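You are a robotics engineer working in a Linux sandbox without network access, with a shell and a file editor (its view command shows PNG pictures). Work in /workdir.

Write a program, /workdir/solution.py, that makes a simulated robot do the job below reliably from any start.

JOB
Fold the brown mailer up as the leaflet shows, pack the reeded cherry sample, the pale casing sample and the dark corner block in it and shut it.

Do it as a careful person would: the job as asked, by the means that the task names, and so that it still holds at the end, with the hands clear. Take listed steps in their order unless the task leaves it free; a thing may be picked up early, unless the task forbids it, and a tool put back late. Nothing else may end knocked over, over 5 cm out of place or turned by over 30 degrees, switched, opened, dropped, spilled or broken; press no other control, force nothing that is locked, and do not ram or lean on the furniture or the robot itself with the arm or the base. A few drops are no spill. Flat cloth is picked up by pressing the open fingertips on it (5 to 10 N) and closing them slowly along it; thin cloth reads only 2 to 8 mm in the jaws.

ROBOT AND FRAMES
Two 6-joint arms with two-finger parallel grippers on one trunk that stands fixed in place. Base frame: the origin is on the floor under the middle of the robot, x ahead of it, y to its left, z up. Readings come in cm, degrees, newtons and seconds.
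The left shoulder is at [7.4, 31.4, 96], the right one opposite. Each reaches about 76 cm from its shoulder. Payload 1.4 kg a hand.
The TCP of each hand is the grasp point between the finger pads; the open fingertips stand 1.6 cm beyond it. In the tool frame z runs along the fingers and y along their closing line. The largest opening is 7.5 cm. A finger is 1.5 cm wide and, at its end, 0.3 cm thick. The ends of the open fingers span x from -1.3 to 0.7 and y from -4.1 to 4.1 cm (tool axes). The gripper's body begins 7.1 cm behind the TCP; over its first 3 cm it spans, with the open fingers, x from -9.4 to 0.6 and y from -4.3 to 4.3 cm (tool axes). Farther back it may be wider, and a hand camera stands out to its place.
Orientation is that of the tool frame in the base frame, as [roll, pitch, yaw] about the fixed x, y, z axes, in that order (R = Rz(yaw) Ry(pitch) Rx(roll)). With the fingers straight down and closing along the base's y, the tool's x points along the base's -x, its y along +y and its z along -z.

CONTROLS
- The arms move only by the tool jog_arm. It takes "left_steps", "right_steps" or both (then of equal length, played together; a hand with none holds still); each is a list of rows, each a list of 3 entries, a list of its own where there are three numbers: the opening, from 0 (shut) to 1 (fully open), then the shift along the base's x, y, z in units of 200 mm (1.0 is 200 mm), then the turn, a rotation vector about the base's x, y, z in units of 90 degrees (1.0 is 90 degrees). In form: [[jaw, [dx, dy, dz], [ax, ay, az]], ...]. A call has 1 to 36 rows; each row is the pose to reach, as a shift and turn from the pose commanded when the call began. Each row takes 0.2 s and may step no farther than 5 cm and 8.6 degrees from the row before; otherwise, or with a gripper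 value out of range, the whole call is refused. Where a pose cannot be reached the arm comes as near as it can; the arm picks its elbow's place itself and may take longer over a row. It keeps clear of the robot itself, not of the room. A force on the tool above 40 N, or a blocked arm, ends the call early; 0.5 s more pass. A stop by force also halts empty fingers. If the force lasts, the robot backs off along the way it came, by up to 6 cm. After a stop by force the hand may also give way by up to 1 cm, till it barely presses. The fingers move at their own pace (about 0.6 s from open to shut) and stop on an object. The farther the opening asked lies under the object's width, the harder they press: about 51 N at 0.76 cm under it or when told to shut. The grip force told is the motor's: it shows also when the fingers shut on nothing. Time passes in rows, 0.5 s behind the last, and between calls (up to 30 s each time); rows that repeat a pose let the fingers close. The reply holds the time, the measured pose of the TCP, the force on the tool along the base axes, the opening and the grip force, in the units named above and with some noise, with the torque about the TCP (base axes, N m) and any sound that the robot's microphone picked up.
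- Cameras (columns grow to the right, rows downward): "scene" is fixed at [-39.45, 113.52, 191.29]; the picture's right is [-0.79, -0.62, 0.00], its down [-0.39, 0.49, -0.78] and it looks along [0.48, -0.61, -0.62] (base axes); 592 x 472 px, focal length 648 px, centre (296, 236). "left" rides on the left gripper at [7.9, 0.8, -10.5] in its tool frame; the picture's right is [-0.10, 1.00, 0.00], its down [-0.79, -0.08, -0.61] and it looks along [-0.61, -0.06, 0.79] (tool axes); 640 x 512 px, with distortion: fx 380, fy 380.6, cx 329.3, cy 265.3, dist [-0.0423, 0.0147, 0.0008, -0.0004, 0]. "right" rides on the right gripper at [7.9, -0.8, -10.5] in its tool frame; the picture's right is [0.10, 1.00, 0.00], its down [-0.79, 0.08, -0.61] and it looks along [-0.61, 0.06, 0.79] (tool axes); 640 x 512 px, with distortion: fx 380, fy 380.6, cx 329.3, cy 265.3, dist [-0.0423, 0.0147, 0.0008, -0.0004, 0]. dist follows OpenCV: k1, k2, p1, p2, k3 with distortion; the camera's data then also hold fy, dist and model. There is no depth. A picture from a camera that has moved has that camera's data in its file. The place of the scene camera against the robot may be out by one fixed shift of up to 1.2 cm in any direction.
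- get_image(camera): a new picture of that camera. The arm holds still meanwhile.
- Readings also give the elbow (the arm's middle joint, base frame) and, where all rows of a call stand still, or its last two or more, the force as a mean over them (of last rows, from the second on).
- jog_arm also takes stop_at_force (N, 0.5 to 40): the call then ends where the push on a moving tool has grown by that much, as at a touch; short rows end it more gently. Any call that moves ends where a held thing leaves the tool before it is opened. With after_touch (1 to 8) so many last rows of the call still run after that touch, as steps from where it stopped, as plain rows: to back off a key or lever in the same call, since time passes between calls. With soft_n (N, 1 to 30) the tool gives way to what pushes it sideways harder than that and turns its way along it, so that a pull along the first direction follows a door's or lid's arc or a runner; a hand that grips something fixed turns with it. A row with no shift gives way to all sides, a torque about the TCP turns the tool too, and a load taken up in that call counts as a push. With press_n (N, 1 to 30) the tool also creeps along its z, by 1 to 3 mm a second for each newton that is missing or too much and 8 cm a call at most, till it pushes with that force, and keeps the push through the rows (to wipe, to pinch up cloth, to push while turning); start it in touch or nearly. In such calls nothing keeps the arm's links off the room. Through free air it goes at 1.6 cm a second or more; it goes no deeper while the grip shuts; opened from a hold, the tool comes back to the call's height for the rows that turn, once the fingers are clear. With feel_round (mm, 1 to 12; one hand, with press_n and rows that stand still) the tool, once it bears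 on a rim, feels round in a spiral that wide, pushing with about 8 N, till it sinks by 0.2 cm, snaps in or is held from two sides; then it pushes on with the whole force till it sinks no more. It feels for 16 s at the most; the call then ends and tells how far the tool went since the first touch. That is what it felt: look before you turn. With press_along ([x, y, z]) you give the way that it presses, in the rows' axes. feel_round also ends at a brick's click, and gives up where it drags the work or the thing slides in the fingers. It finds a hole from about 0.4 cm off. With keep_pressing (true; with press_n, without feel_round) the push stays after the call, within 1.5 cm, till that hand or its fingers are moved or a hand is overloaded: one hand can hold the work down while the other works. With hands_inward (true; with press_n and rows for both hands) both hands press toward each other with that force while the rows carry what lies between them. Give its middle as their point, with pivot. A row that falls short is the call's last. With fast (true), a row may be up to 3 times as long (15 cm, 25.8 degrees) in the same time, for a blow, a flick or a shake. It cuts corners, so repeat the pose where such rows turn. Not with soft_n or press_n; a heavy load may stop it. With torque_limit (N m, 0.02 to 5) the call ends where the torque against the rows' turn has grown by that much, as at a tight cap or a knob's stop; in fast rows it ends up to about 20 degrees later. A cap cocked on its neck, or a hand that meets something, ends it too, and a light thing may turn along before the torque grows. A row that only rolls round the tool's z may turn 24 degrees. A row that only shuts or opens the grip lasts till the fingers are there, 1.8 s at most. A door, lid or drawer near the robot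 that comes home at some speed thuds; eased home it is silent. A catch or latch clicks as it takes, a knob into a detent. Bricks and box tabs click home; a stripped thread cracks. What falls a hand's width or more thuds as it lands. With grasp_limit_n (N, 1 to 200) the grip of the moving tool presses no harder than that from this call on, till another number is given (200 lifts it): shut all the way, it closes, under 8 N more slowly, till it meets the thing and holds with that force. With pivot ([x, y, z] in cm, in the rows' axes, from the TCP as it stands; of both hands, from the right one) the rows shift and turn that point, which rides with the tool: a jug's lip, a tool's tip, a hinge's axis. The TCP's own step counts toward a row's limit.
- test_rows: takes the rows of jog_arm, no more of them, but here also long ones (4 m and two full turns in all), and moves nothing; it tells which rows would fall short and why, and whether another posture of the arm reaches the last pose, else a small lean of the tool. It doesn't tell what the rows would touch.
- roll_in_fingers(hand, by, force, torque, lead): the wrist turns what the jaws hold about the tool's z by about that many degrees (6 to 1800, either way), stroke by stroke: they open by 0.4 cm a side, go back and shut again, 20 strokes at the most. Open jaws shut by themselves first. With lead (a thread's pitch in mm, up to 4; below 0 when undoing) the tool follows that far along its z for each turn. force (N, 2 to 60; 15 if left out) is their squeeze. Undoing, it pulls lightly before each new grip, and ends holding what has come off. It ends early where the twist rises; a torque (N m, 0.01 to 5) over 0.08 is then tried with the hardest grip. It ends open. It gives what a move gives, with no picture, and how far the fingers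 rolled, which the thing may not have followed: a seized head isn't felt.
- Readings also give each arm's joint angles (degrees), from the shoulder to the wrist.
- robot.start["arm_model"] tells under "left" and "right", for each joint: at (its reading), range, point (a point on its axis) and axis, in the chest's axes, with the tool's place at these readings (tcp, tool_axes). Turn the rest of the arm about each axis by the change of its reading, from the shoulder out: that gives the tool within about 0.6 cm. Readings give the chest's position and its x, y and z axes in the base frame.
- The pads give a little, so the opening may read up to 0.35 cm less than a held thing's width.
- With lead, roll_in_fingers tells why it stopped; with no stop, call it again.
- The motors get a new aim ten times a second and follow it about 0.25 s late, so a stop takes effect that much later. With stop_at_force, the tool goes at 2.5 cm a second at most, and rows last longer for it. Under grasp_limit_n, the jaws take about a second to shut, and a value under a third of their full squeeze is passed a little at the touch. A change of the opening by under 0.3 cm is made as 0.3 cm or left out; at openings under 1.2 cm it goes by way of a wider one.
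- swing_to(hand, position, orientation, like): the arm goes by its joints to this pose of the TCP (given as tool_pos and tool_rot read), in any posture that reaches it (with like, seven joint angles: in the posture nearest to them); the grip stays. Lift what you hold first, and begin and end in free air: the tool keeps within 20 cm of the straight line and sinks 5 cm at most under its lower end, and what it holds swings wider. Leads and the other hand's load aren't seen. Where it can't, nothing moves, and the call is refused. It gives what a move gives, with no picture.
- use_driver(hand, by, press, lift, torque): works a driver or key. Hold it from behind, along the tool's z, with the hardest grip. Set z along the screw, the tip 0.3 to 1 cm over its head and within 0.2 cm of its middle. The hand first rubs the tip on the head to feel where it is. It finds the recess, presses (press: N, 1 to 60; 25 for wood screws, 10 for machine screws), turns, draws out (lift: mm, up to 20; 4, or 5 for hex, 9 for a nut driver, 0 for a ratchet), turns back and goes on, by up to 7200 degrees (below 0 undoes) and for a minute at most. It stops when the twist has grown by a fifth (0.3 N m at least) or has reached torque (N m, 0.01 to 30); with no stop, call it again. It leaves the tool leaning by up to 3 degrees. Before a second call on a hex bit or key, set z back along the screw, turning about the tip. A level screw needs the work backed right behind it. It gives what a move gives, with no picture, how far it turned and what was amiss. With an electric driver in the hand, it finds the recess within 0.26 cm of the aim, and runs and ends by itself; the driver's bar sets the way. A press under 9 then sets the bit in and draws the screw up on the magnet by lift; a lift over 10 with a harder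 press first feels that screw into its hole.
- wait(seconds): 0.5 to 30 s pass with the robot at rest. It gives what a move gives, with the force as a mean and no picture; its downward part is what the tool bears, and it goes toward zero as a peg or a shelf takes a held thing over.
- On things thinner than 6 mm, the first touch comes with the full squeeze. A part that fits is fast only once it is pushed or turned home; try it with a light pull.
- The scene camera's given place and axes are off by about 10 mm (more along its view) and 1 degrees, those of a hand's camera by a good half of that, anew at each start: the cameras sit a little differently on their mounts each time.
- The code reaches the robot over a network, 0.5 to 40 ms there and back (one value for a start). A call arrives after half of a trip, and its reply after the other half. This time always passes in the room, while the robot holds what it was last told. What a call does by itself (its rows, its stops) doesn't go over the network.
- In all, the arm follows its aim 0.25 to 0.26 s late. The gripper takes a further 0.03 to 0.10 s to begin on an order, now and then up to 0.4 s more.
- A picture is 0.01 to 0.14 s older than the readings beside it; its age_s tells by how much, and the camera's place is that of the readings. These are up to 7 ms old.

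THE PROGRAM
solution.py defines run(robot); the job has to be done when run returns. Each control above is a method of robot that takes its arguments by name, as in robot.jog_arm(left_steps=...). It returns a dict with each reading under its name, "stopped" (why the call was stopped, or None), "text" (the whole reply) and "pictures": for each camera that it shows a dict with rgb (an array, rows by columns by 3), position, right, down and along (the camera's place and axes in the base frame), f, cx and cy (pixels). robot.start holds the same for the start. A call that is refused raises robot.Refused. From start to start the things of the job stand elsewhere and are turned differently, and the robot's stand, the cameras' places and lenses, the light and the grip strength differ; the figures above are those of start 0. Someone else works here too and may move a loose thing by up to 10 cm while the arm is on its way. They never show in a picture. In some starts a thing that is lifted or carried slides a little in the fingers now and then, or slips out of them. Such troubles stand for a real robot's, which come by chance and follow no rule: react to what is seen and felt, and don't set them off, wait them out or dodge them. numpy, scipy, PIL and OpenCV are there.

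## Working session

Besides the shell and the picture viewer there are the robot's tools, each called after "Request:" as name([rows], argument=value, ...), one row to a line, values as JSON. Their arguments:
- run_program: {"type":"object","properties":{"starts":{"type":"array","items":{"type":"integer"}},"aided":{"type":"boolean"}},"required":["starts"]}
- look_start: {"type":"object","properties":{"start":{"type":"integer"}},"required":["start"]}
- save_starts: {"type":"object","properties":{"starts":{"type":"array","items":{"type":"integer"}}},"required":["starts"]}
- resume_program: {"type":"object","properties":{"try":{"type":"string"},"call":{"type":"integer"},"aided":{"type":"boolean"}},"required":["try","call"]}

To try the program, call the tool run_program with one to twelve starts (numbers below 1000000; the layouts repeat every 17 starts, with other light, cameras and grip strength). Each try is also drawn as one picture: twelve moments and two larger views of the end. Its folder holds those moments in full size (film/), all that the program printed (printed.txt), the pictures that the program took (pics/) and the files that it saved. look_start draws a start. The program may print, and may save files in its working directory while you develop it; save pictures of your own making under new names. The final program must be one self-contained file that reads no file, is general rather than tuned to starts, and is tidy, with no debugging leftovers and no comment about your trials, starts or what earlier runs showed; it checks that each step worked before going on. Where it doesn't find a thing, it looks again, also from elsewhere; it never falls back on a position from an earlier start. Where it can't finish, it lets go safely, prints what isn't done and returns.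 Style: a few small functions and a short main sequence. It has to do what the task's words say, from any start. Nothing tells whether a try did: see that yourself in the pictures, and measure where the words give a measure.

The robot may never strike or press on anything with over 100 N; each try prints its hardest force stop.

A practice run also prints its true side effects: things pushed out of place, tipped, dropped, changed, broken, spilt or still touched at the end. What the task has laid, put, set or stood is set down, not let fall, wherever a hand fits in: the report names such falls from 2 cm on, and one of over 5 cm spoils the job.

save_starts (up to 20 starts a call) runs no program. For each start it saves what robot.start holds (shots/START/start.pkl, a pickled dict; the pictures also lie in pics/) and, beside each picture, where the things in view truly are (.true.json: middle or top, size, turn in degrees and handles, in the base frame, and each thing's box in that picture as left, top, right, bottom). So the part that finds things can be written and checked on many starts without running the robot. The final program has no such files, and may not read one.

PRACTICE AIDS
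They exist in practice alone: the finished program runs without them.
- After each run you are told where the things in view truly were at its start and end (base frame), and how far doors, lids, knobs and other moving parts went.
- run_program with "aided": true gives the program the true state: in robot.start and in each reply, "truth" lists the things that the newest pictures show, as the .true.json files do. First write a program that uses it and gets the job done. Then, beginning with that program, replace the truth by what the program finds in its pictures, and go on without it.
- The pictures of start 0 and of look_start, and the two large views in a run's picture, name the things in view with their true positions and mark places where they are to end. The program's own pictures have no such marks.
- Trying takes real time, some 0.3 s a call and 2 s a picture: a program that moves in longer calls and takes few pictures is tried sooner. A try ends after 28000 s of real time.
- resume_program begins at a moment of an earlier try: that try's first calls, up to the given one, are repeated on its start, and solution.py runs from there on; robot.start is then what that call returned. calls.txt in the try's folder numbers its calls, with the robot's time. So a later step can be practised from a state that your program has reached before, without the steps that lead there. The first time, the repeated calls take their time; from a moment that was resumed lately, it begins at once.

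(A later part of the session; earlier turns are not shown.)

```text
truly, parts that move: brown mailer lid turns from 90 (shut) to 0 (open) degrees: -0 at the start, -6.2 to 91.5 on the way, 91.5 at the end; brown mailer tuck flap turns from 90 (shut) to 0 (open) degrees: -0 at the start, -1 to 122.5 on the way, 88.1 at the end; brown mailer left lid wing turns from 90 (shut) to 0 (open) degrees: 0 at the start, 0 to 151.3 on the way, 89.1 at the end; brown mailer back wall turns from 90 (shut) to 0 (open) degrees: -0 at the start, -0.1 to 161 on the way, 90.9 at the end; brown mailer right lid wing turns from 90 (shut) to 0 (open) degrees: 0 at the start, 0 to 155.4 on the way, 91 at the end; brown mailer left back ear turns from 90 (shut) to 0 (open) degrees: 0 at the start, -78.2 to 145 on the way, 89.5 at the end; brown mailer right back ear turns from 90 (shut) to 0 (open) degrees: 0 at the start, -78.2 to 147.5 on the way, 89.5 at the end; brown mailer left outer wall turns from 90 (shut) to 0 (open) degrees: -0 at the start, -0.6 to 90.4 on the way, 89.6 at the end
The mailer is folded, packed and shut.

start 74: the program ran to its end; ended at 1070 s after 565 calls; force stops 0; side effects: none; picture: runs/127_start74/film.png
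truly, at the start (base frame, cm): brown mailer middle [34.3, -20.4, 74.1], turned -116.0 degrees; reeded cherry sample middle [32.5, 3.9, 74.9], turned -111.0 degrees; brown mailer inside top [34.7, -20.5, 74.3], turned -116.0 degrees; pale casing sample middle [48.5, 20.6, 74.9], turned -34.0 degrees; dark corner block middle [30.6, -58.8, 74.9], turned -51.0 degrees; brown mailer left front ear middle [31.7, -5.8, 74.1], turned to -0.0 degrees (shut 90.0, open 0.0); brown mailer right outer wall middle [28.7, -32.1, 74.1], turned to -0.0 degrees (shut 90.0, open 0.0); brown mailer right front ear middle [21.3, -27.4, 74.1], turned to -0.0 degrees (shut 90.0, open 0.0); brown mailer right wall top middle [27.2, -35.2, 74.1], turned to 0.0 degrees (shut 90.0, open 0.0); brown mailer right inner wall middle [25.7, -38.3, 74.1], turned to 0.0 degrees (shut 90.0, open 0.0); brown mailer front wall middle [26.4, -16.6, 74.1], turned to 0.0 degrees (shut 90.0, open 0.0); brown mailer left outer wall middle [40.0, -8.6, 74.1], turned to -0.0 degrees (shut 90.0, open 0.0); brown mailer left wall top middle [41.5, -5.5, 74.1], turned to 0.0 degrees (shut 90.0, open 0.0); brown mailer left inner wall middle [43.0, -2.4, 74.1], turned to 0.0 degrees (shut 90.0, open 0.0); brown mailer right back ear middle [37.0, -34.9, 74.1], turned to 0.0 degrees (shut 90.0, open 0.0); brown mailer back wall middle [42.3, -24.2, 74.1], turned to -0.0 degrees (shut 90.0, open 0.0)
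truly, at the end (base frame, cm): brown mailer middle [42.2, 0.4, 74.1], turned -83.0 degrees; reeded cherry sample middle [42.3, 5.7, 75.2], turned -87.0 degrees; brown mailer inside top [42.6, 0.5, 74.3], turned -83.0 degrees; pale casing sample middle [42.9, -4.1, 75.2], turned -86.0 degrees; dark corner block middle [42.1, 0.7, 75.2], turned 3.0 degrees; brown mailer left wall top middle [41.0, 9.9, 80.5], turned to 89.4 degrees (shut 90.0, open 0.0); brown mailer right wall top middle [43.5, -9.0, 80.4], turned to 92.6 degrees (shut 90.0, open 0.0); brown mailer left outer wall middle [41.0, 10.2, 77.3], turned to 89.6 degrees (shut 90.0, open 0.0); brown mailer left lid wing middle [41.3, 9.1, 77.9], turned to 89.9 degrees (shut 90.0, open 0.0); brown mailer right outer wall middle [43.5, -9.3, 77.3], turned to 89.6 degrees (shut 90.0, open 0.0); brown mailer right inner wall middle [43.4, -8.6, 77.3], turned to 86.7 degrees (shut 90.0, open 0.0); brown mailer right lid wing middle [43.5, -8.2, 77.9], turned to 89.0 degrees (shut 90.0, open 0.0); brown mailer right back ear middle [46.5, -8.6, 77.1], turned to 89.5 degrees (shut 90.0, open 0.0); brown mailer front wall middle [36.6, -0.3, 77.3], turned to 89.4 degrees (shut 90.0, open 0.0); brown mailer tuck flap middle [36.9, -0.3, 77.2], turned to 88.1 degrees (shut 90.0, open 0.0); brown mailer lid middle [42.3, 0.4, 80.2], turned to 91.5 degrees (shut 90.0, open 0.0)
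truly, parts that move: brown mailer left front ear turns from 90 (shut) to 0 (open) degrees: -0 at the start, -1.4 to 147.7 on the way, 89.5 at the end; brown mailer right outer wall turns from 90 (shut) to 0 (open) degrees: -0 at the start, -0 to 90.4 on the way, 89.6 at the end; brown mailer right front ear turns from 90 (shut) to 0 (open) degrees: -0 at the start, -0 to 138.8 on the way, 89.5 at the end; brown mailer right wall top turns from 90 (shut) to 0 (open) degrees: 0 at the start, -0.3 to 148.7 on the way, 92.6 at the end; brown mailer right inner wall turns from 90 (shut) to 0 (open) degrees: 0 at the start, 0 to 98.9 on the way, 86.7 at the end; brown mailer front wall turns from 90 (shut) to 0 (open) degrees: 0 at the start, -1.4 to 90.1 on the way, 89.4 at the end; brown mailer left outer wall turns from 90 (shut) to 0 (open) degrees: -0 at the start, -0.3 to 90.4 on the way, 89.6 at the end; brown mailer left wall top turns from 90 (shut) to 0 (open) degrees: 0 at the start, -0.2 to 144.6 on the way, 89.4 at the end
The mailer is folded, packed and shut.
```

```bash
cd /workdir; grep -n -i "stop\|force" runs/127_start71/calls.txt | head; head -3 runs/127_start71/calls.txt | cut -c1-200; ls runs/127_start71/film | tail -4; python - <<'EOF'
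import cv2,numpy as np
T=[]
for s in range(63,75):
    im=cv2.imread(f'/workdir/runs/127_start{s}/film.png');a=im[600:1000,60:580];a=cv2.resize(a,(400,308),interpolation=cv2.INTER_AREA)
    import glob
    f=sorted(glob.glob(f'/workdir/runs/127_start{s}/film/*.png'));g=[x for x in f if x.split('/')[-1].startswith('11') or x.split('/')[-1].startswith('12')]
    b=cv2.imread(g[-1]);b=cv2.resize(b,(400,319),interpolation=cv2.INTER_AREA);cv2.putText(b,str(s),(4,18),0,.6,(0,255,255),2);T.append(b)
cv2.imwrite('/workdir/tmp/m.png',np.vstack([np.hstack(T[i:i+4]) for i in (0,4,8)]))
EOF
```

```text
1 1.0 s jog_arm
2 1.8 s swing_to
3 1.8 s get_image
08_677s.png
09_836s.png
10_981s.png
11_1112s.png
```

View /workdir/tmp/m.png

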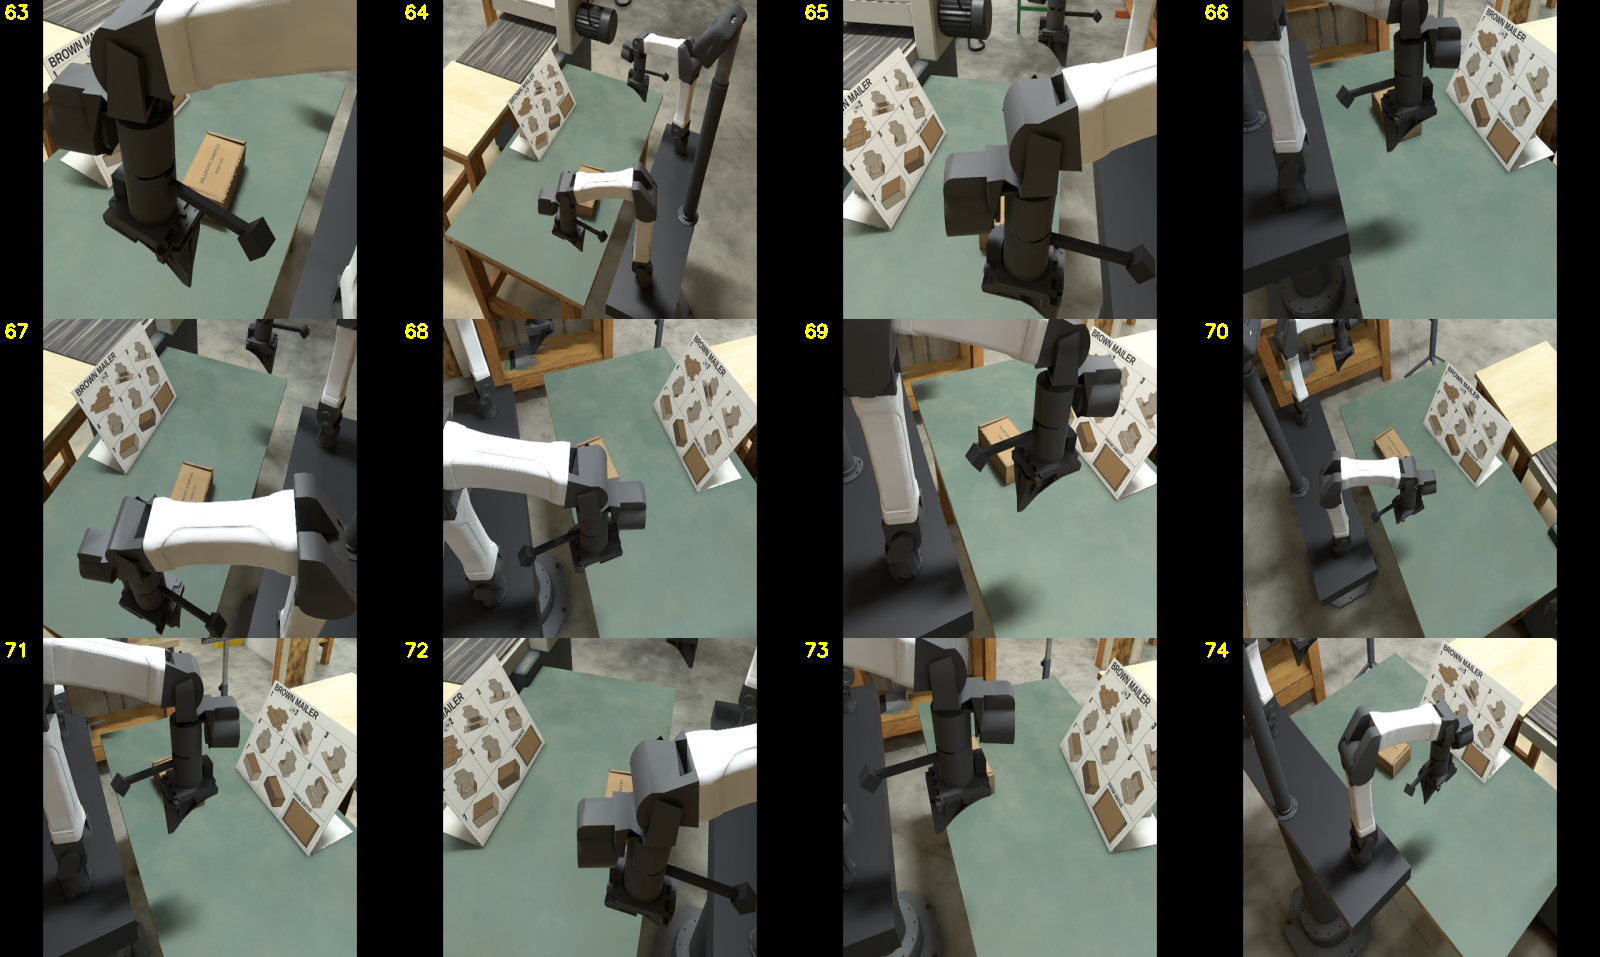

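```bash
cd /workdir && cmp solution.py dev/fallback_127.py && echo same && wc -l solution.py && python -m pyflakes solution.py 2>&1 | head; grep -n -i -E "start [0-9]|trial|earlier run|debug|TODO|truth|open\(|pickle|imwrite|\.save\(" solution.py | head -20
```

```text
same
1661 solution.py
python3.13: No module named pyflakes
554:        for trial in (mailer.folded({crease: angle}) for angle in angles):
555:            points = trial.rim(moving)
557:            across = unit(np.cross(trial.rim(moving, RIM_ALONG, 0), rays))
561:            facing = abs((trial.frames()[RIM_PANEL[moving], :3, 2] * rays).sum(1))
```

```bash
cd /workdir && sed -n 1,420p solution.py
```

```text
"""Folds the brown mailer, packs the three wood samples in it and shuts it.

Lengths are in cm, angles in degrees and forces in N. Places are given in the robot's base
frame, but with heights counted from the table top.
"""
import contextlib
import itertools
import re
from collections import namedtuple

import cv2
import numpy as np
from scipy.ndimage import gaussian_filter1d, map_coordinates
from scipy.optimize import least_squares
from scipy.spatial.transform import Rotation

HANDS = ('left', 'right')
SIGN = {'left': 1, 'right': -1}
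OTHER = {'left': 'right', 'right': 'left'}
TABLE_HEIGHT = 74  # nominal; the calibration takes up the difference


class Trouble(Exception):
    """A step did not go as it should."""


class Hitch(Trouble):
    """A move was stopped, refused or out of reach."""


# ---------------------------------------------------------------- geometry

X, Y, Z = np.eye(3)
ORIGIN = np.zeros(3)
inv, norm = np.linalg.inv, np.linalg.norm


def vec(*values):
    return np.array(values, float)


def cos(angle):
    return np.cos(np.radians(angle))


def sin(angle):
    return np.sin(np.radians(angle))


def unit(v):
    return v / (norm(v, axis=-1, keepdims=True) + 1e-12)


def wrap(angle, period=360):
    return (angle + period / 2) % period - period / 2


def bearing(v):
    return np.degrees(np.arctan2(v[1], v[0]))


def rot(axis, angle):
    x, y, z = axis
    cross = np.array([[0, -z, y], [z, 0, -x], [-y, x, 0]])
    return np.eye(3) + sin(angle) * cross + (1 - cos(angle)) * cross @ cross


def rotvec(R):
    return Rotation.from_matrix(R).as_rotvec(degrees=True)


def pose(p=ORIGIN, R=np.eye(3)):
    T = np.eye(4)
    T[:3, :3], T[:3, 3] = R, p
    return T


def twist(v):
    """The pose of a shift v[:3] and a rotation vector v[3:]."""
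    return pose(v[:3], rot(unit(v[3:]), norm(v[3:])))


def flat_pose(x, y, yaw=0):
    return pose([x, y, 0], rot(Z, yaw))


def spoke(angle):
    """The way a panel points, outward and up, when it is raised by this angle."""
    return vec(cos(angle), 0, sin(angle))


def hinged(point, axis, angle):
    R = rot(axis, angle)
    return pose(point - R @ point, R)


def apply(T, points):
    return np.asarray(points, float) @ T[:3, :3].T + T[:3, 3]


def difference(a, b):
    """Shift and rotation vector that lead from pose a to pose b."""
    return b[:3, 3] - a[:3, 3], rotvec(b[:3, :3] @ a[:3, :3].T)


def blend(a, b, share):
    shift, turn = difference(a, b)
    return pose(a[:3, 3] + shift * share, rot(unit(turn), norm(turn) * share) @ a[:3, :3])


# ---------------------------------------------------------------- hand poses

# A waypoint: the pose T of a point of the hand (counted from between the fingertips), the force
# that the hand is to exert there, and the gap between the fingers.
Way = namedtuple('Way', 'T point push gap')
FULL_GAP = 7.5


def tool(tilt=0, lean=0, spin=0, yaw=0):
    """Fingers down and the camera on the robot's side; then the camera is spun toward the middle,
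    and the top of the hand is leaned toward the robot and tilted outward."""
    down = np.column_stack([-Y, -X, -Z])
    return rot(Y, tilt) @ rot(Z, yaw) @ rot(X, lean) @ rot(Z, -spin) @ down


def pad(gap, x=0):
    """The tip of the outer finger, which with spin -90 is the far one; -pad() is the other."""
    return vec(x, -gap / 2, 0)


class Side:
    """Makes waypoints in one hand's half of the table, so that a step serves for either hand.

    Its axes are outward, away from the robot and up, squared to the given pose."""

    def __init__(self, hand, centre):
        quarters = round(bearing(centre[:, 0]) / 90) + 1
        self.hand = hand
        self.mirror = np.diag([1, -SIGN[hand], 1, 1])
        self.frame = centre @ pose(R=rot(Z, -90 * quarters) @ np.diag([-SIGN[hand], 1, 1]))

    def __call__(self, p, R, push=ORIGIN, gap=0, point=ORIGIN):
        return Way(self.frame @ pose(p, R) @ self.mirror, self.mirror[:3, :3] @ point,
                   self.frame[:3, :3] @ push, gap)

    def local(self, p):
        return apply(inv(self.frame), p)


# ---------------------------------------------------------------- arms

TIP = pose([0, 0, 1.6])
JOINT_RANGE = vec([-148, -88, 2, -88, 2, -118], [173, 118, 175, 88, 178, 118])
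WORK_RANGE = vec([-140, -80, 25, -84, 6, -114], [165, 112, 168, 84, 174, 114])
STIFFNESS = vec(80, 80, 80, 10, 10, 10)  # N m / rad
FRICTION = vec(.2, .75, .45, .35, .35, .35)  # by how much a moving joint trails its aim


def shoulder(hand):
    return vec(6, 30 * SIGN[hand])


def forward(hand, q):
    """The pose between the fingertips for joint angles q, with each joint's place and axis."""
    s = SIGN[hand]
    points = vec([6, 0, 91.91], [8, 0, 96], [8, 0, 122.4], [32.5, 0, 128.4], [39.9, 0, 132.35],
                 [43.43, 0, 128.4], [58.13, 0, 124]) + [0, 30 * s, -TABLE_HEIGHT]
    T, places, axes = np.eye(4), [], []
    for point, axis, angle in zip(points, (-s * Z, Y, Y, Y, s * Z, -s * X), q - [0, 0, 90, 0, 90, 0]):
        places.append(apply(T, point))
        axes.append(T[:3, :3] @ axis)
        T = T @ hinged(point, axis, angle)
    return T @ pose(points[6], rot(Y, 90)), np.array(places), np.array(axes)


def inverse(hand, goal, q, point, limits):
    """Joint angles near q that bring the hand's point to the goal, and by how much they miss."""
    for _ in range(40):
        T, places, axes = forward(hand, q)
        T = T @ pose(point)
        shift, turn = difference(T, goal)
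        miss = np.r_[shift, 5 * np.radians(turn)]
        jacobian = np.vstack([np.cross(axes, T[:3, 3] - places).T, 5 * axes.T])
        for _ in range(3):
            step = np.degrees(np.linalg.solve(jacobian.T @ jacobian + .3 * np.eye(6), jacobian.T @ miss))
            jacobian[:, (q <= limits[0]) & (step < 0) | (q >= limits[1]) & (step > 0)] = 0
        q = np.clip(q + step / max(1, abs(step).max() / 15), *limits)
        if abs(step).max() < .02:
            break
    return q, norm(miss)


class Arm:
    """One arm, with the errors of its readings and the give and friction of its joints."""

    def __init__(self, hand, start):
        self.hand = hand
        self.errors = np.zeros(15)  # of the joint zeros, the camera mount and the shoulder's place
        self.heading, self.point = np.zeros(6), ORIGIN
        self.read(start)
        self.mount = inv(self.reading @ TIP) @ camera_pose(start['pictures'][hand])
        self.sent, self.goal, self.bias = self.reading, self.q, np.zeros(6)
        self.gap, self.push = min(self.opening, FULL_GAP), ORIGIN
        self.adrift = True  # whether the robot's commanded pose is only roughly known

    def read(self, reply):
        p, angles, joints, self.opening = (
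            reply[f'{self.hand}_{key}'] for key in ('tool_pos', 'tool_rot', 'joint angles', 'opening'))
        self.reading = pose(p - TABLE_HEIGHT * Z, Rotation.from_euler('xyz', angles, degrees=True).as_matrix())
        self.q = inverse(self.hand, self.reading @ TIP, np.delete(joints, 2), ORIGIN, JOINT_RANGE)[0]

    def tip(self, q, errors=None):
        errors = self.errors if errors is None else errors
        return pose(errors[12:]) @ forward(self.hand, q + errors[:6])[0]

    def camera(self, q, errors=None):
        errors = self.errors if errors is None else errors
        return self.tip(q, errors) @ self.mount @ twist(errors[6:12])

    def place(self):
        """Where the point of the last waypoint has got to."""
        return apply(self.tip(self.q), self.point)

    def solve(self, T, point, q=None):
        if q is None:
            q = vec(-SIGN[self.hand] * bearing(T[:2, 3] - shoulder(self.hand)), 40, 90, 45, 90, 0)
        zeros = self.errors[:6]
        q, miss = inverse(self.hand, pose(-self.errors[12:]) @ T, q + zeros, point, WORK_RANGE + zeros)
        return q - zeros, miss

    def reaches(self, way):
        q, miss = self.solve(way.T, way.point)
        return miss < .1 and q[2] > 33

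    def row(self, q, motion):
        """The command that brings the joints to q against their friction and the wanted push."""
        self.heading = np.where(abs(motion) > .04, np.sign(motion), self.heading)
        T, places, axes = forward(self.hand, q)
        give = np.degrees(np.cross(axes, apply(T, self.point) - places) @ self.push / 100 / STIFFNESS)
        aim = np.clip(q + self.bias + self.heading * FRICTION + give, *JOINT_RANGE)
        return forward(self.hand, aim)[0] @ inv(TIP), self.gap

    def plan(self, ways, step, turn):
        rows, before = [], self.q
        for way in ways:
            start, push, gap = self.tip(self.goal) @ pose(way.point), self.push, self.gap
            shift, angle = difference(start, way.T)
            count = int(np.ceil(max(1, norm(shift) / step, norm(angle) / turn, norm(way.push - push) / 3)))
            self.point = way.point
            for share in np.arange(1, count + 1) / count:
                q, miss = self.solve(blend(start, way.T, share), way.point, self.goal)
                if miss > 1.5:
                    raise Hitch(f'the {self.hand} hand does not reach {way.T[:3, 3].round()}')
                self.push, self.gap = push + (way.push - push) * share, gap + (way.gap - gap) * share
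                rows.append(self.row(q, q - before))
                self.goal = before = q
        return rows

    def correct(self, tolerance):
        """Rows that aim beyond the goal by part of what is still missing."""
        if norm(difference(self.tip(self.q), self.tip(self.goal))[0]) <= tolerance:
            return []
        lag = self.goal - self.q
        lag[abs(lag) <= [.04, .04, .06, .1, .12, .3]] = 0
        change, rows = lag * np.where(np.sign(lag) == self.heading, .3, .05), []
        for _ in range(2):
            self.bias = np.clip(self.bias + change, -8, 8)
            rows.append(self.row(self.goal, lag))
        return rows


class Rig:
    """The robot: moves its hands along waypoints and takes pictures."""

    def __init__(self, robot):
        self.robot, self.clicks = robot, 0
        self.arms = {hand: Arm(hand, robot.start) for hand in HANDS}

    def call(self, control, **arguments):
        try:
            reply = getattr(self.robot, control)(**arguments)
        except self.robot.Refused as refusal:
            raise Hitch(f'{control} was refused: {refusal}')
        self.clicks += str(reply.get('heard')).count('click')
        for hand, arm in self.arms.items():
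            if f'{hand}_tool_pos' in reply:
                arm.read(reply)
        return reply

    def wait(self, seconds):
        self.call('wait', seconds=seconds)

    def look(self, hand):
        """Takes a picture. As the hand is in free air then, its commanded pose is set anew if need be."""
        arm = self.arms[hand]
        if arm.adrift:
            angles = Rotation.from_matrix(arm.sent[:3, :3]).as_euler('xyz', degrees=True)
            self.call('swing_to', hand=hand, position=(arm.sent[:3, 3] + TABLE_HEIGHT * Z).tolist(),
                      orientation=angles.tolist(), like=np.insert(arm.q, 2, 0).tolist())
            arm.adrift = False
        return Picture(self.call('get_image', camera=hand)['pictures'][hand], arm.camera(arm.q))

    def jaws(self, hand, gap, force=200):
        """Moves the fingers alone, and limits their force from now on."""
        self.arms[hand].gap = gap
        self.play({hand: [(self.arms[hand].sent, gap)] * 5}, grasp_limit_n=force)

    def relax(self, *hands):
        """Forgets the corrections that were made for a load."""
        for hand in hands or HANDS:
            self.arms[hand].bias = np.zeros(6)

    def go(self, hand, *ways, **options):
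        self.move({hand: ways}, **options)

    def move(self, paths, step=2.5, turn=7, within=None, tries=4):
        """Moves along the paths; with `within`, closes in on their ends to that distance."""
        try:
            self.play({hand: self.arms[hand].plan(ways, step, turn) for hand, ways in paths.items()})
            for _ in range(tries if within else 0):
                self.play({hand: self.arms[hand].correct(within) for hand in paths})
        except Hitch:
            self.relax(*paths)
            for hand in paths:
                self.arms[hand].goal, self.arms[hand].push = self.arms[hand].q, ORIGIN
            raise

    def play(self, rows, **options):
        """Plays the hands' rows together, split up to the robot's limits."""
        hands = [hand for hand in rows if rows[hand]]
        fine, before = [], [self.arms[hand].sent for hand in hands]
        for i in range(max(map(len, rows.values()))):
            poses, gaps = zip(*(rows[hand][min(i, len(rows[hand]) - 1)] for hand in hands))
            count = 1 + int(max(max(norm(shift) / 4.8, norm(turn) / 8.3)
                                for shift, turn in map(difference, before, poses)))
            fine += [[(blend(a, b, (k + 1) / count), gap) for a, b, gap in zip(before, poses, gaps)]
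                     for k in range(count)]
            before = poses
        for first in range(0, len(fine), 36):
            steps = {}
            for hand, part in zip(hands, zip(*fine[first:first + 36])):
                arm = self.arms[hand]
                changes = [(gap, *difference(arm.sent, T)) for T, gap in part]
                steps[f'{hand}_steps'] = [[float(np.clip(gap / FULL_GAP, 0, 1)), (shift / 20).tolist(),
                                           (turn / 90).tolist()] for gap, shift, turn in changes]
                arm.sent = part[-1][0]
            reply = self.call('jog_arm', **steps, **options)
            stop = reply['stopped'] or next((key for key in reply if 'out of reach' in key), None)
            if stop:
                for hand in HANDS if 'force' in stop else hands:
                    self.arms[hand].sent, self.arms[hand].adrift = self.arms[hand].reading, True
                if 'held thing left' not in stop:
                    raise Hitch(stop)
                done = first + int(re.search(r'row (\d+)', stop).group(1)) - 1
                return self.play(dict(zip(hands, zip(*fine[done:]))))


# ---------------------------------------------------------------- the mailer's shape

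def both_halves(half):
    return half + [(-x, y) for x, y in half[::-1]]


# Each panel of the flat blank: the panel it hangs on, the way it points, and its outline, which
# begins on its crease. x runs along the box, y from the front wall toward the lid.
PANELS = {
    'base': (None, Y, both_halves([(9.83, -5.65), (9.83, 5.65)])),
    'front': ('base', -Y, both_halves([(9.5, -5.65), (9.5, -11.95), (1.05, -11.95), (.7, -11.15), (0, -10.9)])),
    'back': ('base', Y, both_halves([(9.5, 5.65), (9.5, 11.97)])),
    'lid': ('back', Y, both_halves([(8.7, 11.97), (8.7, 22.93)])),
    'tuck': ('lid', Y, both_halves([(8.2, 22.93), (8.2, 26.5), (7.93, 27.5), (7.2, 28.23), (6.2, 28.5)])),
}
EAR = [(9.5, 5.9), (14.35, 5.9), (14.75, 6.4), (14.75, 10.1), (12.3, 11.6), (9.5, 11.75)]
SIDE_PANELS = {
    'front ear': ('front', [(x, -y) for x, y in EAR]),
    'back ear': ('back', EAR),
    'wing': ('lid', [(8.7, 12.1), (9.5, 12.4), (11, 13.1), (12.1, 14), (13, 15.1), (14.15, 17), (14.15, 20.4),
                     (8.7, 22.15)]),
    'outer': ('base', [(9.83, -5.78), (16.12, -5.78), (16.12, 5.78), (9.83, 5.78)]),
    'top': ('outer', [(16.12, -5.35), (16.82, -5.35), (16.82, 5.35), (16.12, 5.35)]),
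    'inner': ('top', [(16.82, -5.35), (23, -5.05), (23, -4), (23.25, -3.9), (23.25, -2), (23, -1.9), (23, 1.9),
                      (23.25, 2), (23.25, 3.9), (23, 4), (23, 5.05), (16.82, 5.35)]),
}
PANELS.update({
    f'{hand} {name}': (parent if parent in PANELS else f'{hand} {parent}', -SIGN[hand] * X,
                       [(-SIGN[hand] * x, y) for x, y in corners])
    for hand in HANDS for name, (parent, corners) in SIDE_PANELS.items()})
BOARD = .3
CORNERS = [np.c_[corners, np.full(len(corners), BOARD / 2)] for _, _, corners in PANELS.values()]


def rim_points(spacing=.5):
    """Points round all panels: their panel's number, their place and their edge's direction."""
    points = []
    for number, corners in enumerate(CORNERS):
        for a, b in zip(corners, np.roll(corners, -1, 0)):
            count = int(norm(b - a) / spacing)
            points += [(number, a + (b - a) * (k + .5) / count, unit(b - a)) for k in range(count)]
    return map(np.array, zip(*points))


RIM_PANEL, RIM_PLACE, RIM_ALONG = rim_points()


class Mailer(namedtuple('Mailer', 'T folds root', defaults=({}, 'base'))):
    """The mailer: the pose of the blank's frame, its creases' angles and the panel that lies flat."""

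    def folded(self, folds, **changes):
        return self._replace(folds={**self.folds, **folds}, **changes)

    def frames(self):
        frames = {None: np.eye(4)}
        for (name, (parent, way, _)), corners in zip(PANELS.items(), CORNERS):
            angle = self.folds.get(name)
            frames[name] = frames[parent] @ hinged(corners[0], np.cross(way, Z), angle) if angle else frames[parent]
        return self.T @ inv(frames[self.root]) @ np.array([frames[name] for name in PANELS])

    def rim(self, chosen, points=RIM_PLACE, weight=1):
        frames = self.frames()[RIM_PANEL[chosen]]
        return np.einsum('nij,nj->ni', frames[:, :3, :3], points[chosen]) + weight * frames[:, :3, 3]
```

```bash
cd /workdir && sed -n 420,830p solution.py
```

```text
        return np.einsum('nij,nj->ni', frames[:, :3, :3], points[chosen]) + weight * frames[:, :3, 3]


# ---------------------------------------------------------------- the samples

Kind = namedtuple('Kind', 'length width hue slot')  # slot: its place along the box
KINDS = {'reeded cherry sample': Kind(7.5, 4.4, 1.74, -5.35),
         'pale casing sample': Kind(7.5, 4.4, .55, 5.35),
         'dark corner block': Kind(4.6, 4.6, 1.34, 0)}
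THICKNESS = 1.8
Sample = namedtuple('Sample', 'place heading')


def grid(step, z):
    """Points over the part of the table that is within reach, as an image."""
    return np.stack(np.broadcast_arrays(np.arange(15, 78, step), np.arange(-72, 72, step)[:, None], z), -1)


# ---------------------------------------------------------------- pictures

def camera_pose(data):
    return pose(data['position'] - TABLE_HEIGHT * Z, np.column_stack([data['right'], data['down'], data['along']]))


class Picture:
    """A picture with its camera's pose. `light` is the brightness against the table's. `hue` is 0 on the
    green table and about 1 on card; `warmth` is the same, but fades in the shade and is nan on the dark hands."""

    def __init__(self, data, T):
        self.T = T
        self.focal, self.centre = vec(data['f'], data.get('fy', data['f'])), vec(data['cx'], data['cy'])
        self.distortion = np.array(data.get('dist', np.zeros(5)), float)
        rgb = cv2.GaussianBlur(data['rgb'].astype(np.float32), (0, 0), .8)
        red, green, _ = (rgb / self.table_colour(rgb)).transpose(2, 0, 1)
        self.hue, self.light = 7 * (red - green) / (red + green + .02), (red + green) / 2
        warmth = 7 * (red - green) / (red + green + .5)
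        self.warmth = np.where((self.light > .3) | (warmth > .75), warmth, np.nan)

    @property
    def eye(self):
        return self.T[:3, 3]

    def table_colour(self, rgb):
        """The colour of the greenest lit pixels among those that show the middle of the table."""
        pixels = np.dstack(np.mgrid[:rgb.shape[0]:4, :rgb.shape[1]:4][::-1])
        rays = np.insert((pixels - self.centre) / self.focal, 2, 1, 2) @ self.T[:3, :3].T
        places = self.eye + rays * self.eye[2] / np.maximum(-rays[..., 2:], .01)
        colours = cv2.blur(rgb, (7, 7))[::4, ::4]
        lit, inside = colours.sum(2) > 150, (abs(places[..., :2] - (44, 0)) < (26, 62)).all(2)
        colours = colours[lit & inside if (lit & inside).sum() > 300 else lit]
        hue = colours[:, 0] / colours[:, 1]
        return np.median(colours[hue < 1.06 * np.percentile(hue, 4)], 0)

    def pixels(self, points, T=None):
        p = apply(inv(self.T if T is None else T), points)
        x, y = np.moveaxis(np.clip(p[..., :2] / np.maximum(p[..., 2:], 1), -2.5, 2.5), -1, 0)
        k1, k2, p1, p2, k3 = self.distortion
        r = x * x + y * y
        scale = 1 + r * (k1 + r * (k2 + r * k3))
        bent = x * scale + 2 * p1 * x * y + p2 * (r + 2 * x * x), y * scale + p1 * (r + 2 * y * y) + 2 * p2 * x * y
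        return np.stack(bent, -1) * self.focal + self.centre

    def at(self, image, points):
        """The image's values where it shows the points; nan outside of it."""
        return map_coordinates(image, np.moveaxis(self.pixels(points), -1, 0)[::-1], order=1, cval=np.nan)

    def silhouette(self, mailer):
        """The rim points on the mailer's silhouette: numbers, places and directions outward."""
        def spot(places):
            return np.clip(self.pixels(places).round() + 600, 0, 1799).astype(np.int32)

        canvas = np.zeros((1800, 1800), np.uint8)
        for frame, corners in zip(mailer.frames(), CORNERS):
            outline = np.linspace(corners, np.roll(corners, -1, 0), 4, False, axis=1).reshape(-1, 3)
            cv2.fillPoly(canvas, [spot(apply(frame, outline))], 1)
        numbers = np.arange(len(RIM_PANEL))
        points = mailer.rim(numbers)
        across = unit(np.cross(mailer.rim(numbers, RIM_ALONG, 0), points - self.eye))
        ahead, behind = (canvas[tuple(spot(points + s * across).T[::-1])].astype(int) for s in (.5, -.5))
        keep = ahead != behind
        return numbers[keep], points[keep], (across * (behind - ahead)[:, None])[keep]

    def edges(self, mailer, reach):
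        """Where card gives way to table near the silhouette: the rim points' numbers, the planes
        (point, normal) in which they are seen, and how many could have been seen."""
        numbers, points, outward = self.silhouette(mailer)
        offsets = np.arange(-reach - .4, reach + .41, .05)
        warmth = self.at(self.warmth, points[:, None] + offsets[:, None] * outward[:, None])
        fall = -gaussian_filter1d(np.minimum(warmth, 1.2), 2, order=1, truncate=3)[:, 8:-8]
        best = np.argmax(np.nan_to_num(fall) * np.exp(-.5 * (offsets[8:-8] / reach) ** 2), 1)
        each = np.arange(len(points))
        found = (fall[each, best] > .06) & (warmth[each, best + 14] < .5)
        thickness = BOARD / 2 * abs((mailer.frames()[RIM_PANEL[numbers], :3, 2] * outward).sum(1))
        seen = points + (offsets[best + 8] - thickness)[:, None] * outward
        return numbers[found], seen[found], outward[found], np.isfinite(fall[:, fall.shape[1] // 2]).sum()

    def search(self, mailer, shift, turn, step):
        """The mailer moved over the table, within these bounds, to where it fits best."""
        _, points, outward = self.silhouette(mailer)
        ray = points - self.eye
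        outward = unit(outward - ray * outward[:, 2:] / ray[:, 2:]) * step * .8
        pairs = np.stack([points - outward, points + outward])[:, ::len(points) // 110 + 1]
        card = np.clip(2 * self.warmth - 1, -1, 1)
        grid = np.arange(-shift, shift + .01, step)
        shifts, best = vec(*itertools.product(grid, grid, [0])), []
        for angle in np.arange(-turn, turn + .01, 3 * step):
            T = hinged(mailer.T[:3, 3], Z, angle)
            inside, outside = np.nan_to_num(self.at(card, apply(T, pairs)[:, None] + shifts[:, None]))
            score = (inside - outside).sum(1)
            best.append((score.max(), pose(shifts[score.argmax()]) @ T))
        return mailer._replace(T=max(best, key=lambda entry: entry[0])[1] @ mailer.T)

    def fit(self, mailer, creases=(), free=(0, 1, 5), reaches=(2, 1, .5, .3)):
        """Fits the pose and the given creases to the edges; also gives the share that fits."""
        def changed(v):
            motion = np.zeros(6)
            motion[list(free)] = v[:len(free)]
            folds = {name: mailer.folds.get(name, 0) + 10 * by for name, by in zip(creases, v[len(free):])}
            return mailer.folded(folds, T=mailer.T @ twist(motion * [1, 1, 1, 4, 4, 4]))

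        def misses(v):
            return np.r_[((changed(v).rim(numbers) - seen) * outward).sum(1), .15 * reach * v]

        v = np.zeros(len(free) + len(creases))
        for reach in reaches:
            numbers, seen, outward, visible = self.edges(changed(v), reach)
            v = least_squares(misses, v, loss='cauchy', f_scale=reach / 4, xtol=1e-3, ftol=1e-4).x
        return changed(v), (abs(misses(v)[:len(numbers)]) < .2).sum() / max(visible, 40)

    def scan(self, mailer, crease):
        """The fold of a flap at which its edges fall best on edges in the picture."""
        flat, bent = (mailer.folded({crease: angle}).rim(slice(None)) for angle in (0, 50))
        moving = np.flatnonzero(norm(bent - flat, axis=1) > .8)
        angles, scores = np.arange(-70, 121, 2), []
        for trial in (mailer.folded({crease: angle}) for angle in angles):
            points = trial.rim(moving)
            rays = unit(points - self.eye)
            across = unit(np.cross(trial.rim(moving, RIM_ALONG, 0), rays))
            light, hue = (self.at(image, points + vec(-.3, 0, .3)[:, None, None] * across)
                          for image in (self.light, self.hue))
            contrast = np.minimum(np.ptp(np.log(light + .05), 0) + .4 * np.ptp(hue, 0), .6) * (hue.max(0) > .7)
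            facing = abs((trial.frames()[RIM_PANEL[moving], :3, 2] * rays).sum(1))
            scores.append(np.nansum(contrast * np.clip(facing * 3, .5, 1)))
        return angles[gaussian_filter1d(scores, 1).argmax()]

    def fingertip(self, guess):
        """The pixel of the dark finger's end near the guess, or None."""
        left, top = guess.round().astype(int) - (36, 28)
        light = self.light[top:top + 66, left:left + 72]
        dark = (light < (np.percentile(light[-8:], 12) + np.percentile(light[:12], 30)) / 2).astype(np.uint8)
        _, labels = cv2.connectedComponents(cv2.morphologyEx(dark, cv2.MORPH_OPEN, np.ones((3, 3))))
        finger = labels == np.bincount(labels[-1], labels[-1] > 0).argmax()
        row = finger.any(1).argmax()
        if not 4 <= row < 54 or not 10 <= (column := int(np.flatnonzero(finger[row + 2]).mean())) < 61:
            return None
        patch = light[row - 3:row + 8, column - 10:column + 11]
        ground, tip = np.median(patch[0]), np.median(patch[7:, 9:12])
        cover = np.clip((ground - patch) / max(ground - tip, .3), 0, 1)
        cover[cover < .12] = 0
        if cover[0].sum() > 1.5 or not 4 < cover[7].sum() < 17:
            return None
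        return vec(left + column - 10 + cover[3:7].sum(0) @ np.arange(21) / cover[3:7].sum(),
                   top + row + 3.5 - cover[:7, 8:13].mean(1).sum())

    def bare(self, points):
        return (abs(self.at(self.warmth, points)) < .2) & (self.at(self.light, points) > .4)

    def blobs(self, mask, z):
        """The mask's patches of about a sample's size, on the plane z: their points and those round them."""
        points = grid(.15, z)
        image = (self.at(mask.astype(np.float32), points) > .5).astype(np.uint8)
        image = cv2.morphologyEx(cv2.medianBlur(image, 5), cv2.MORPH_OPEN, np.ones((7, 7)))
        count, labels, stats, _ = cv2.connectedComponentsWithStats(image)
        for blob in (labels == k for k in range(1, count) if 600 < stats[k, 4] < 3200):
            yield points[blob], points[cv2.dilate(blob.astype(np.uint8), np.ones((13, 13))) > blob]

    def samples(self):
        """The samples that lie in full view on the table, each with its misfit."""
        _, labels = cv2.connectedComponents(cv2.erode((self.light < .3).astype(np.uint8), np.ones((5, 5))))
        clear = cv2.dilate((np.isin(labels, labels[-1]) & (labels > 0)).astype(np.uint8), np.ones((11, 11))) == 0
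        bright = (self.light > 1.4) & (self.hue < .75)
        for mask, lowest, doubt in ((self.hue > .3) | bright, 0, 0), (self.hue > 1.15, .3, .3), (bright, 1.2, .4):
            for inside, ring in self.blobs(mask & clear, (lowest + THICKNESS) / 2):
                hue, table = np.median(self.at(self.hue, inside)), self.bare(ring).mean()
                hidden = 1 - (self.at(clear.astype(float), ring) > .5).mean()
                place, sides, angle = cv2.minAreaRect(inside[:, :2].astype(np.float32))
                slant = (place - self.eye[:2]) / self.eye[2] * (THICKNESS - lowest)
                sides = sides - abs(slant @ rot(Z, angle)[:2, :2])
                for name, kind in KINDS.items():
                    misfit = (doubt + norm(np.sort(sides) - (kind.width, kind.length))
                              + 3 * max(0, abs(hue - kind.hue) - .2) + 4 * max(0, .45 - table) + 5 * hidden)
                    if misfit < 1.5 and min(norm(place - shoulder(hand)) for hand in HANDS) < 67:
                        yield misfit, name, Sample(vec(*place), angle + 90 * sides.argmax())


# ---------------------------------------------------------------- looking

FLAT_PLACE = flat_pose(40, -10)  # where the back wall is folded
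STATION = flat_pose(43, 0, -90)  # where the box is finished
BLANK_MIDDLE = vec(0, 3, 0)
SEEN = .35  # the share of the silhouette that has to fit


def aloft(hand, out=38, away=28, lean=0, spin=0):
    return Side(hand, flat_pose(0, 0, -90))([out, away, 23], tool(0, lean, spin))


def pointing(hand, target, distance, tilt, lean, spin=0, gap=0):
    R = tool(tilt, lean, spin)
    return Side(hand, flat_pose(*target[:2], -90))(-distance * R[:, 2], R, gap=gap)


def outlooks(hand):
    """Poses from which a hand's camera covers its half of the table."""
    return [aloft(hand, 14, 27), aloft(hand, 28, 46, 8), aloft(hand, 46, 27)]


def best(fits):
    return max(fits, key=lambda fit: fit[1])


class Job(Rig):
    """The robot with what it knows of the things on the table."""

    def __init__(self, robot):
        super().__init__(robot)
        self.mailer, self.samples = Mailer(flat_pose(44, -8)), {}
        self.bare = None  # the free parts of the table
        self.picture = None  # the last one that showed the mailer
        self.holder, self.grip = None, None  # the hand that holds the mailer in place, and its waypoint

    def side(self, hand):
        return Side(hand, self.mailer.T)

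    def expect(self, folds, **changes):
        self.mailer = self.mailer.folded(folds, **changes)

    def hold(self, hand, *ways, **options):
        self.go(hand, *ways, **options)
        self.holder, self.grip = hand, ways[-1]

    def see(self, hand, *creases, guesses=({},)):
        """Measures the mailer's pose and the given creases, beginning from each of the guessed folds;
        looks again from elsewhere if need be."""
        arm = self.arms[hand]
        here = Way(arm.tip(arm.goal), ORIGIN, ORIGIN, arm.gap)
        for step in (None, [-2, 3 * SIGN[hand], 4], [0, 8 * SIGN[hand], 2]):
            if step:
                self.go(hand, here._replace(T=pose(step) @ here.T))
            picture = self.look(hand)
            fits = [picture.fit(self.mailer.folded(folds), creases) for folds in guesses]
            mailer, share = best(fits)
            if share < .65:
                moved = best(picture.fit(picture.search(guess._replace(T=self.mailer.T), 12, 36, 1.5), creases)
                             for guess, _ in fits)
                mailer, share = moved if moved[1] > share + .05 else (mailer, share)
            if share > SEEN:
                self.mailer, self.picture = mailer, picture
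                return [mailer.folds[name] for name in creases]
        raise Trouble('the mailer is not to be seen where it should be')

    def note_samples(self, pictures):
        sightings = sorted((entry for picture in pictures for entry in picture.samples()),
                           key=lambda entry: -entry[0])
        found = {name: sample for _, name, sample in sightings}
        self.samples.update(found)
        return found


def let_go(job, hand):
    """Sets down the sample that a hand may hold, opens the hand and draws it back."""
    arm = job.arms[hand]
    T = arm.tip(arm.q)
    job.relax(hand)
    if arm.gap < 3.5 < arm.opening:
        T = pose(-T[2, 3] * Z) @ T
        job.go(hand, Way(T, ORIGIN, ORIGIN, arm.gap), step=.6)
    opened = Way(pose(T[:3, 3], rot(X, -4 * SIGN[hand]) @ T[:3, :3]), ORIGIN, ORIGIN, min(arm.opening + 2, FULL_GAP))
    job.go(hand, *[opened] * 3, opened._replace(T=T @ pose(-np.clip(20 - T[2, 3], 0, 10) * Z)), aloft(hand))


def retried(failure, tries=3):
    """Repeats a step till it tells that it has worked. After a hitch the working hands draw back first."""
    def decorate(step):
        def repeated(job, *arguments):
            for _ in range(tries):
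                try:
                    if result := step(job, *arguments):
                        return result
                except Hitch:
                    for hand in HANDS:
                        with contextlib.suppress(Hitch):
                            job.go(hand, job.grip) if hand == job.holder else let_go(job, hand)
            raise Trouble(failure.format(*arguments))
        return repeated
    return decorate


# The doubt in an arm's joint zeros, its camera's place and turn on the hand, and its shoulder's place.
ERROR_SPREAD = vec(.7, .7, .7, 4, 1.5, 2, .4, .4, .6, .6, .6, .6, 1.5, .5, .5)
Shot = namedtuple('Shot', 'arm q picture edges')


def fingertips_in(picture, arm):
    """Pairs of a fingertip's place on the hand and its pixel."""
    tips = [vec(.54, y, -.08) for y in ([0] if arm.opening < .1 else vec(-1, 1) * (arm.opening / 2 + .2))]
    pixels = [picture.fingertip(picture.pixels(tip, arm.mount @ twist(arm.errors[6:12]))) for tip in tips]
    return [(tip, pixel) for tip, pixel in zip(tips, pixels) if pixel is not None]


def fit_errors(job, shots, tips):
    """Fits both arms' errors and the blank's pose to the shots; tells whether they all agree."""
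    def misses(v):
        errors, blank = dict(zip(HANDS, v[3:].reshape(2, -1))), flat_pose(*v[:3])
        edges = [((apply(picture.T @ inv(arm.camera(q, errors[arm.hand])) @ blank, RIM_PLACE[numbers]) - seen)
                  * outward).sum(1) for arm, q, picture, (numbers, seen, outward, _) in shots]
        pixels = [picture.pixels(tip, arm.mount @ twist(errors[arm.hand][6:12])) - pixel
                  for arm, picture, (tip, pixel) in tips]
        return edges, np.r_[np.ravel(pixels) / 3, v[3:] / np.tile(ERROR_SPREAD, 2) / 2]

    def weighted(v):
        edges, others = misses(v)
        return np.r_[np.concatenate(edges), others]

    T = job.mailer.T
    v = least_squares(weighted, np.r_[T[:2, 3], bearing(T[:, 0]), np.zeros(30)], ftol=1e-4).x
    if max(np.median(abs(edges)) for edges in misses(v)[0]) > .4:
        return False
    job.mailer = Mailer(flat_pose(*v[:3]))
    for hand, errors in zip(HANDS, v[3:].reshape(2, -1)):
        job.arms[hand].errors = errors
    return True


@retried('the pictures of the blank do not agree')
def calibrate(job, views):
    """Learns the errors of arms and cameras from pictures of the flat blank, and gives these."""
    shots, tips, taken = [], [], []
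    for hand, arm in job.arms.items():
        for way in filter(arm.reaches, views(hand, apply(job.mailer.T, BLANK_MIDDLE))):
            job.go(hand, way, way, step=4)
            picture = job.look(hand)
            taken.append((arm, arm.q, picture))
            tips += [(arm, picture, tip) for tip in fingertips_in(picture, arm)]
            mailer, share = picture.fit(picture.search(job.mailer, 12, 18, 2), (), range(6), (3, 2, 1, .5, .3))
            edges = picture.edges(mailer, .3)
            if share > SEEN and len(edges[0]) > 50:
                shots.append(Shot(arm, arm.q, picture, edges))
        job.go(hand, aloft(hand), step=4)
    enough = all(sum(shot.arm is arm for shot in shots) > 1 for arm in job.arms.values())
    if not (enough and fit_errors(job, shots, tips)):
        return find_blank(job)
    for arm, q, picture in taken:
        picture.T = arm.camera(q)
    return [picture for _, _, picture in taken]


def wide_views(hand, middle):
    target = np.clip(middle[0], 36, 48), SIGN[hand] * np.clip(SIGN[hand] * middle[1], -12, 20)
    return [pointing(hand, target, 20, 20, 5, gap=FULL_GAP), pointing(hand, target, 17, 40, 12),
            pointing(hand, target, 19, 25, 0, -45), *outlooks(hand)]


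def close_views(hand, middle):
    target = middle + [4, 6 * SIGN[hand], 0]
    return [pointing(hand, target, *view) for view in (
        (16, 5, 5, 45, FULL_GAP), (15, 5, 32, 0, FULL_GAP), (13, 45, 30), (15, 50, 5), (17, 20, 5, -50),
        (16, 45, 0, -85))]


def find_blank(job):
    for out, away in (14, 30), (26, 40):
        job.move({hand: [aloft(hand, out, away)] for hand in HANDS}, step=4)
        fits = [picture.fit(picture.search(Mailer(flat_pose(44, -8)), 28, 180, 2), (), range(6), (3, 2, 1, .5))
                for picture in map(job.look, HANDS)]
        mailer, share = best(fits)
        if share > SEEN:
            job.mailer = Mailer(flat_pose(*mailer.T[:2, 3], bearing(mailer.T[:, 0])))
            return job.move({hand: [aloft(hand)] for hand in HANDS}, step=4)
    raise Trouble('the flat mailer was not found')


def survey(job):
    """Finds the blank, the samples and the free parts of the table."""
    find_blank(job)
    pictures = calibrate(job, wide_views)
    job.bare = sum(picture.bare(grid(1, 0)) for picture in pictures) > sum(
        picture.at(picture.light, grid(1, 0)) > .4 for picture in pictures) / 2
    job.note_samples(pictures)
    for name in KINDS:
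        if name not in job.samples:
            find_sample(job, name)


# ---------------------------------------------------------------- handling the samples

PACKING_LEAN = 25  # clears both the upright lid and the front wall


def nearer_hand(place):
    return 'left' if place[1] > 0 else 'right'


def poke(hand, place, z, push=ORIGIN, gap=0):
    """The fingertips at a place, the hand leaning back as far as the reach demands."""
    reach = place[:2] - shoulder(hand)
    lean = np.clip((norm(reach) - 42) * 2, 0, 40)
    return Way(pose([*place[:2], z], rot(Z, bearing(reach) - 90) @ tool(0, lean)), ORIGIN, push, gap)


def find_sample(job, name):
```

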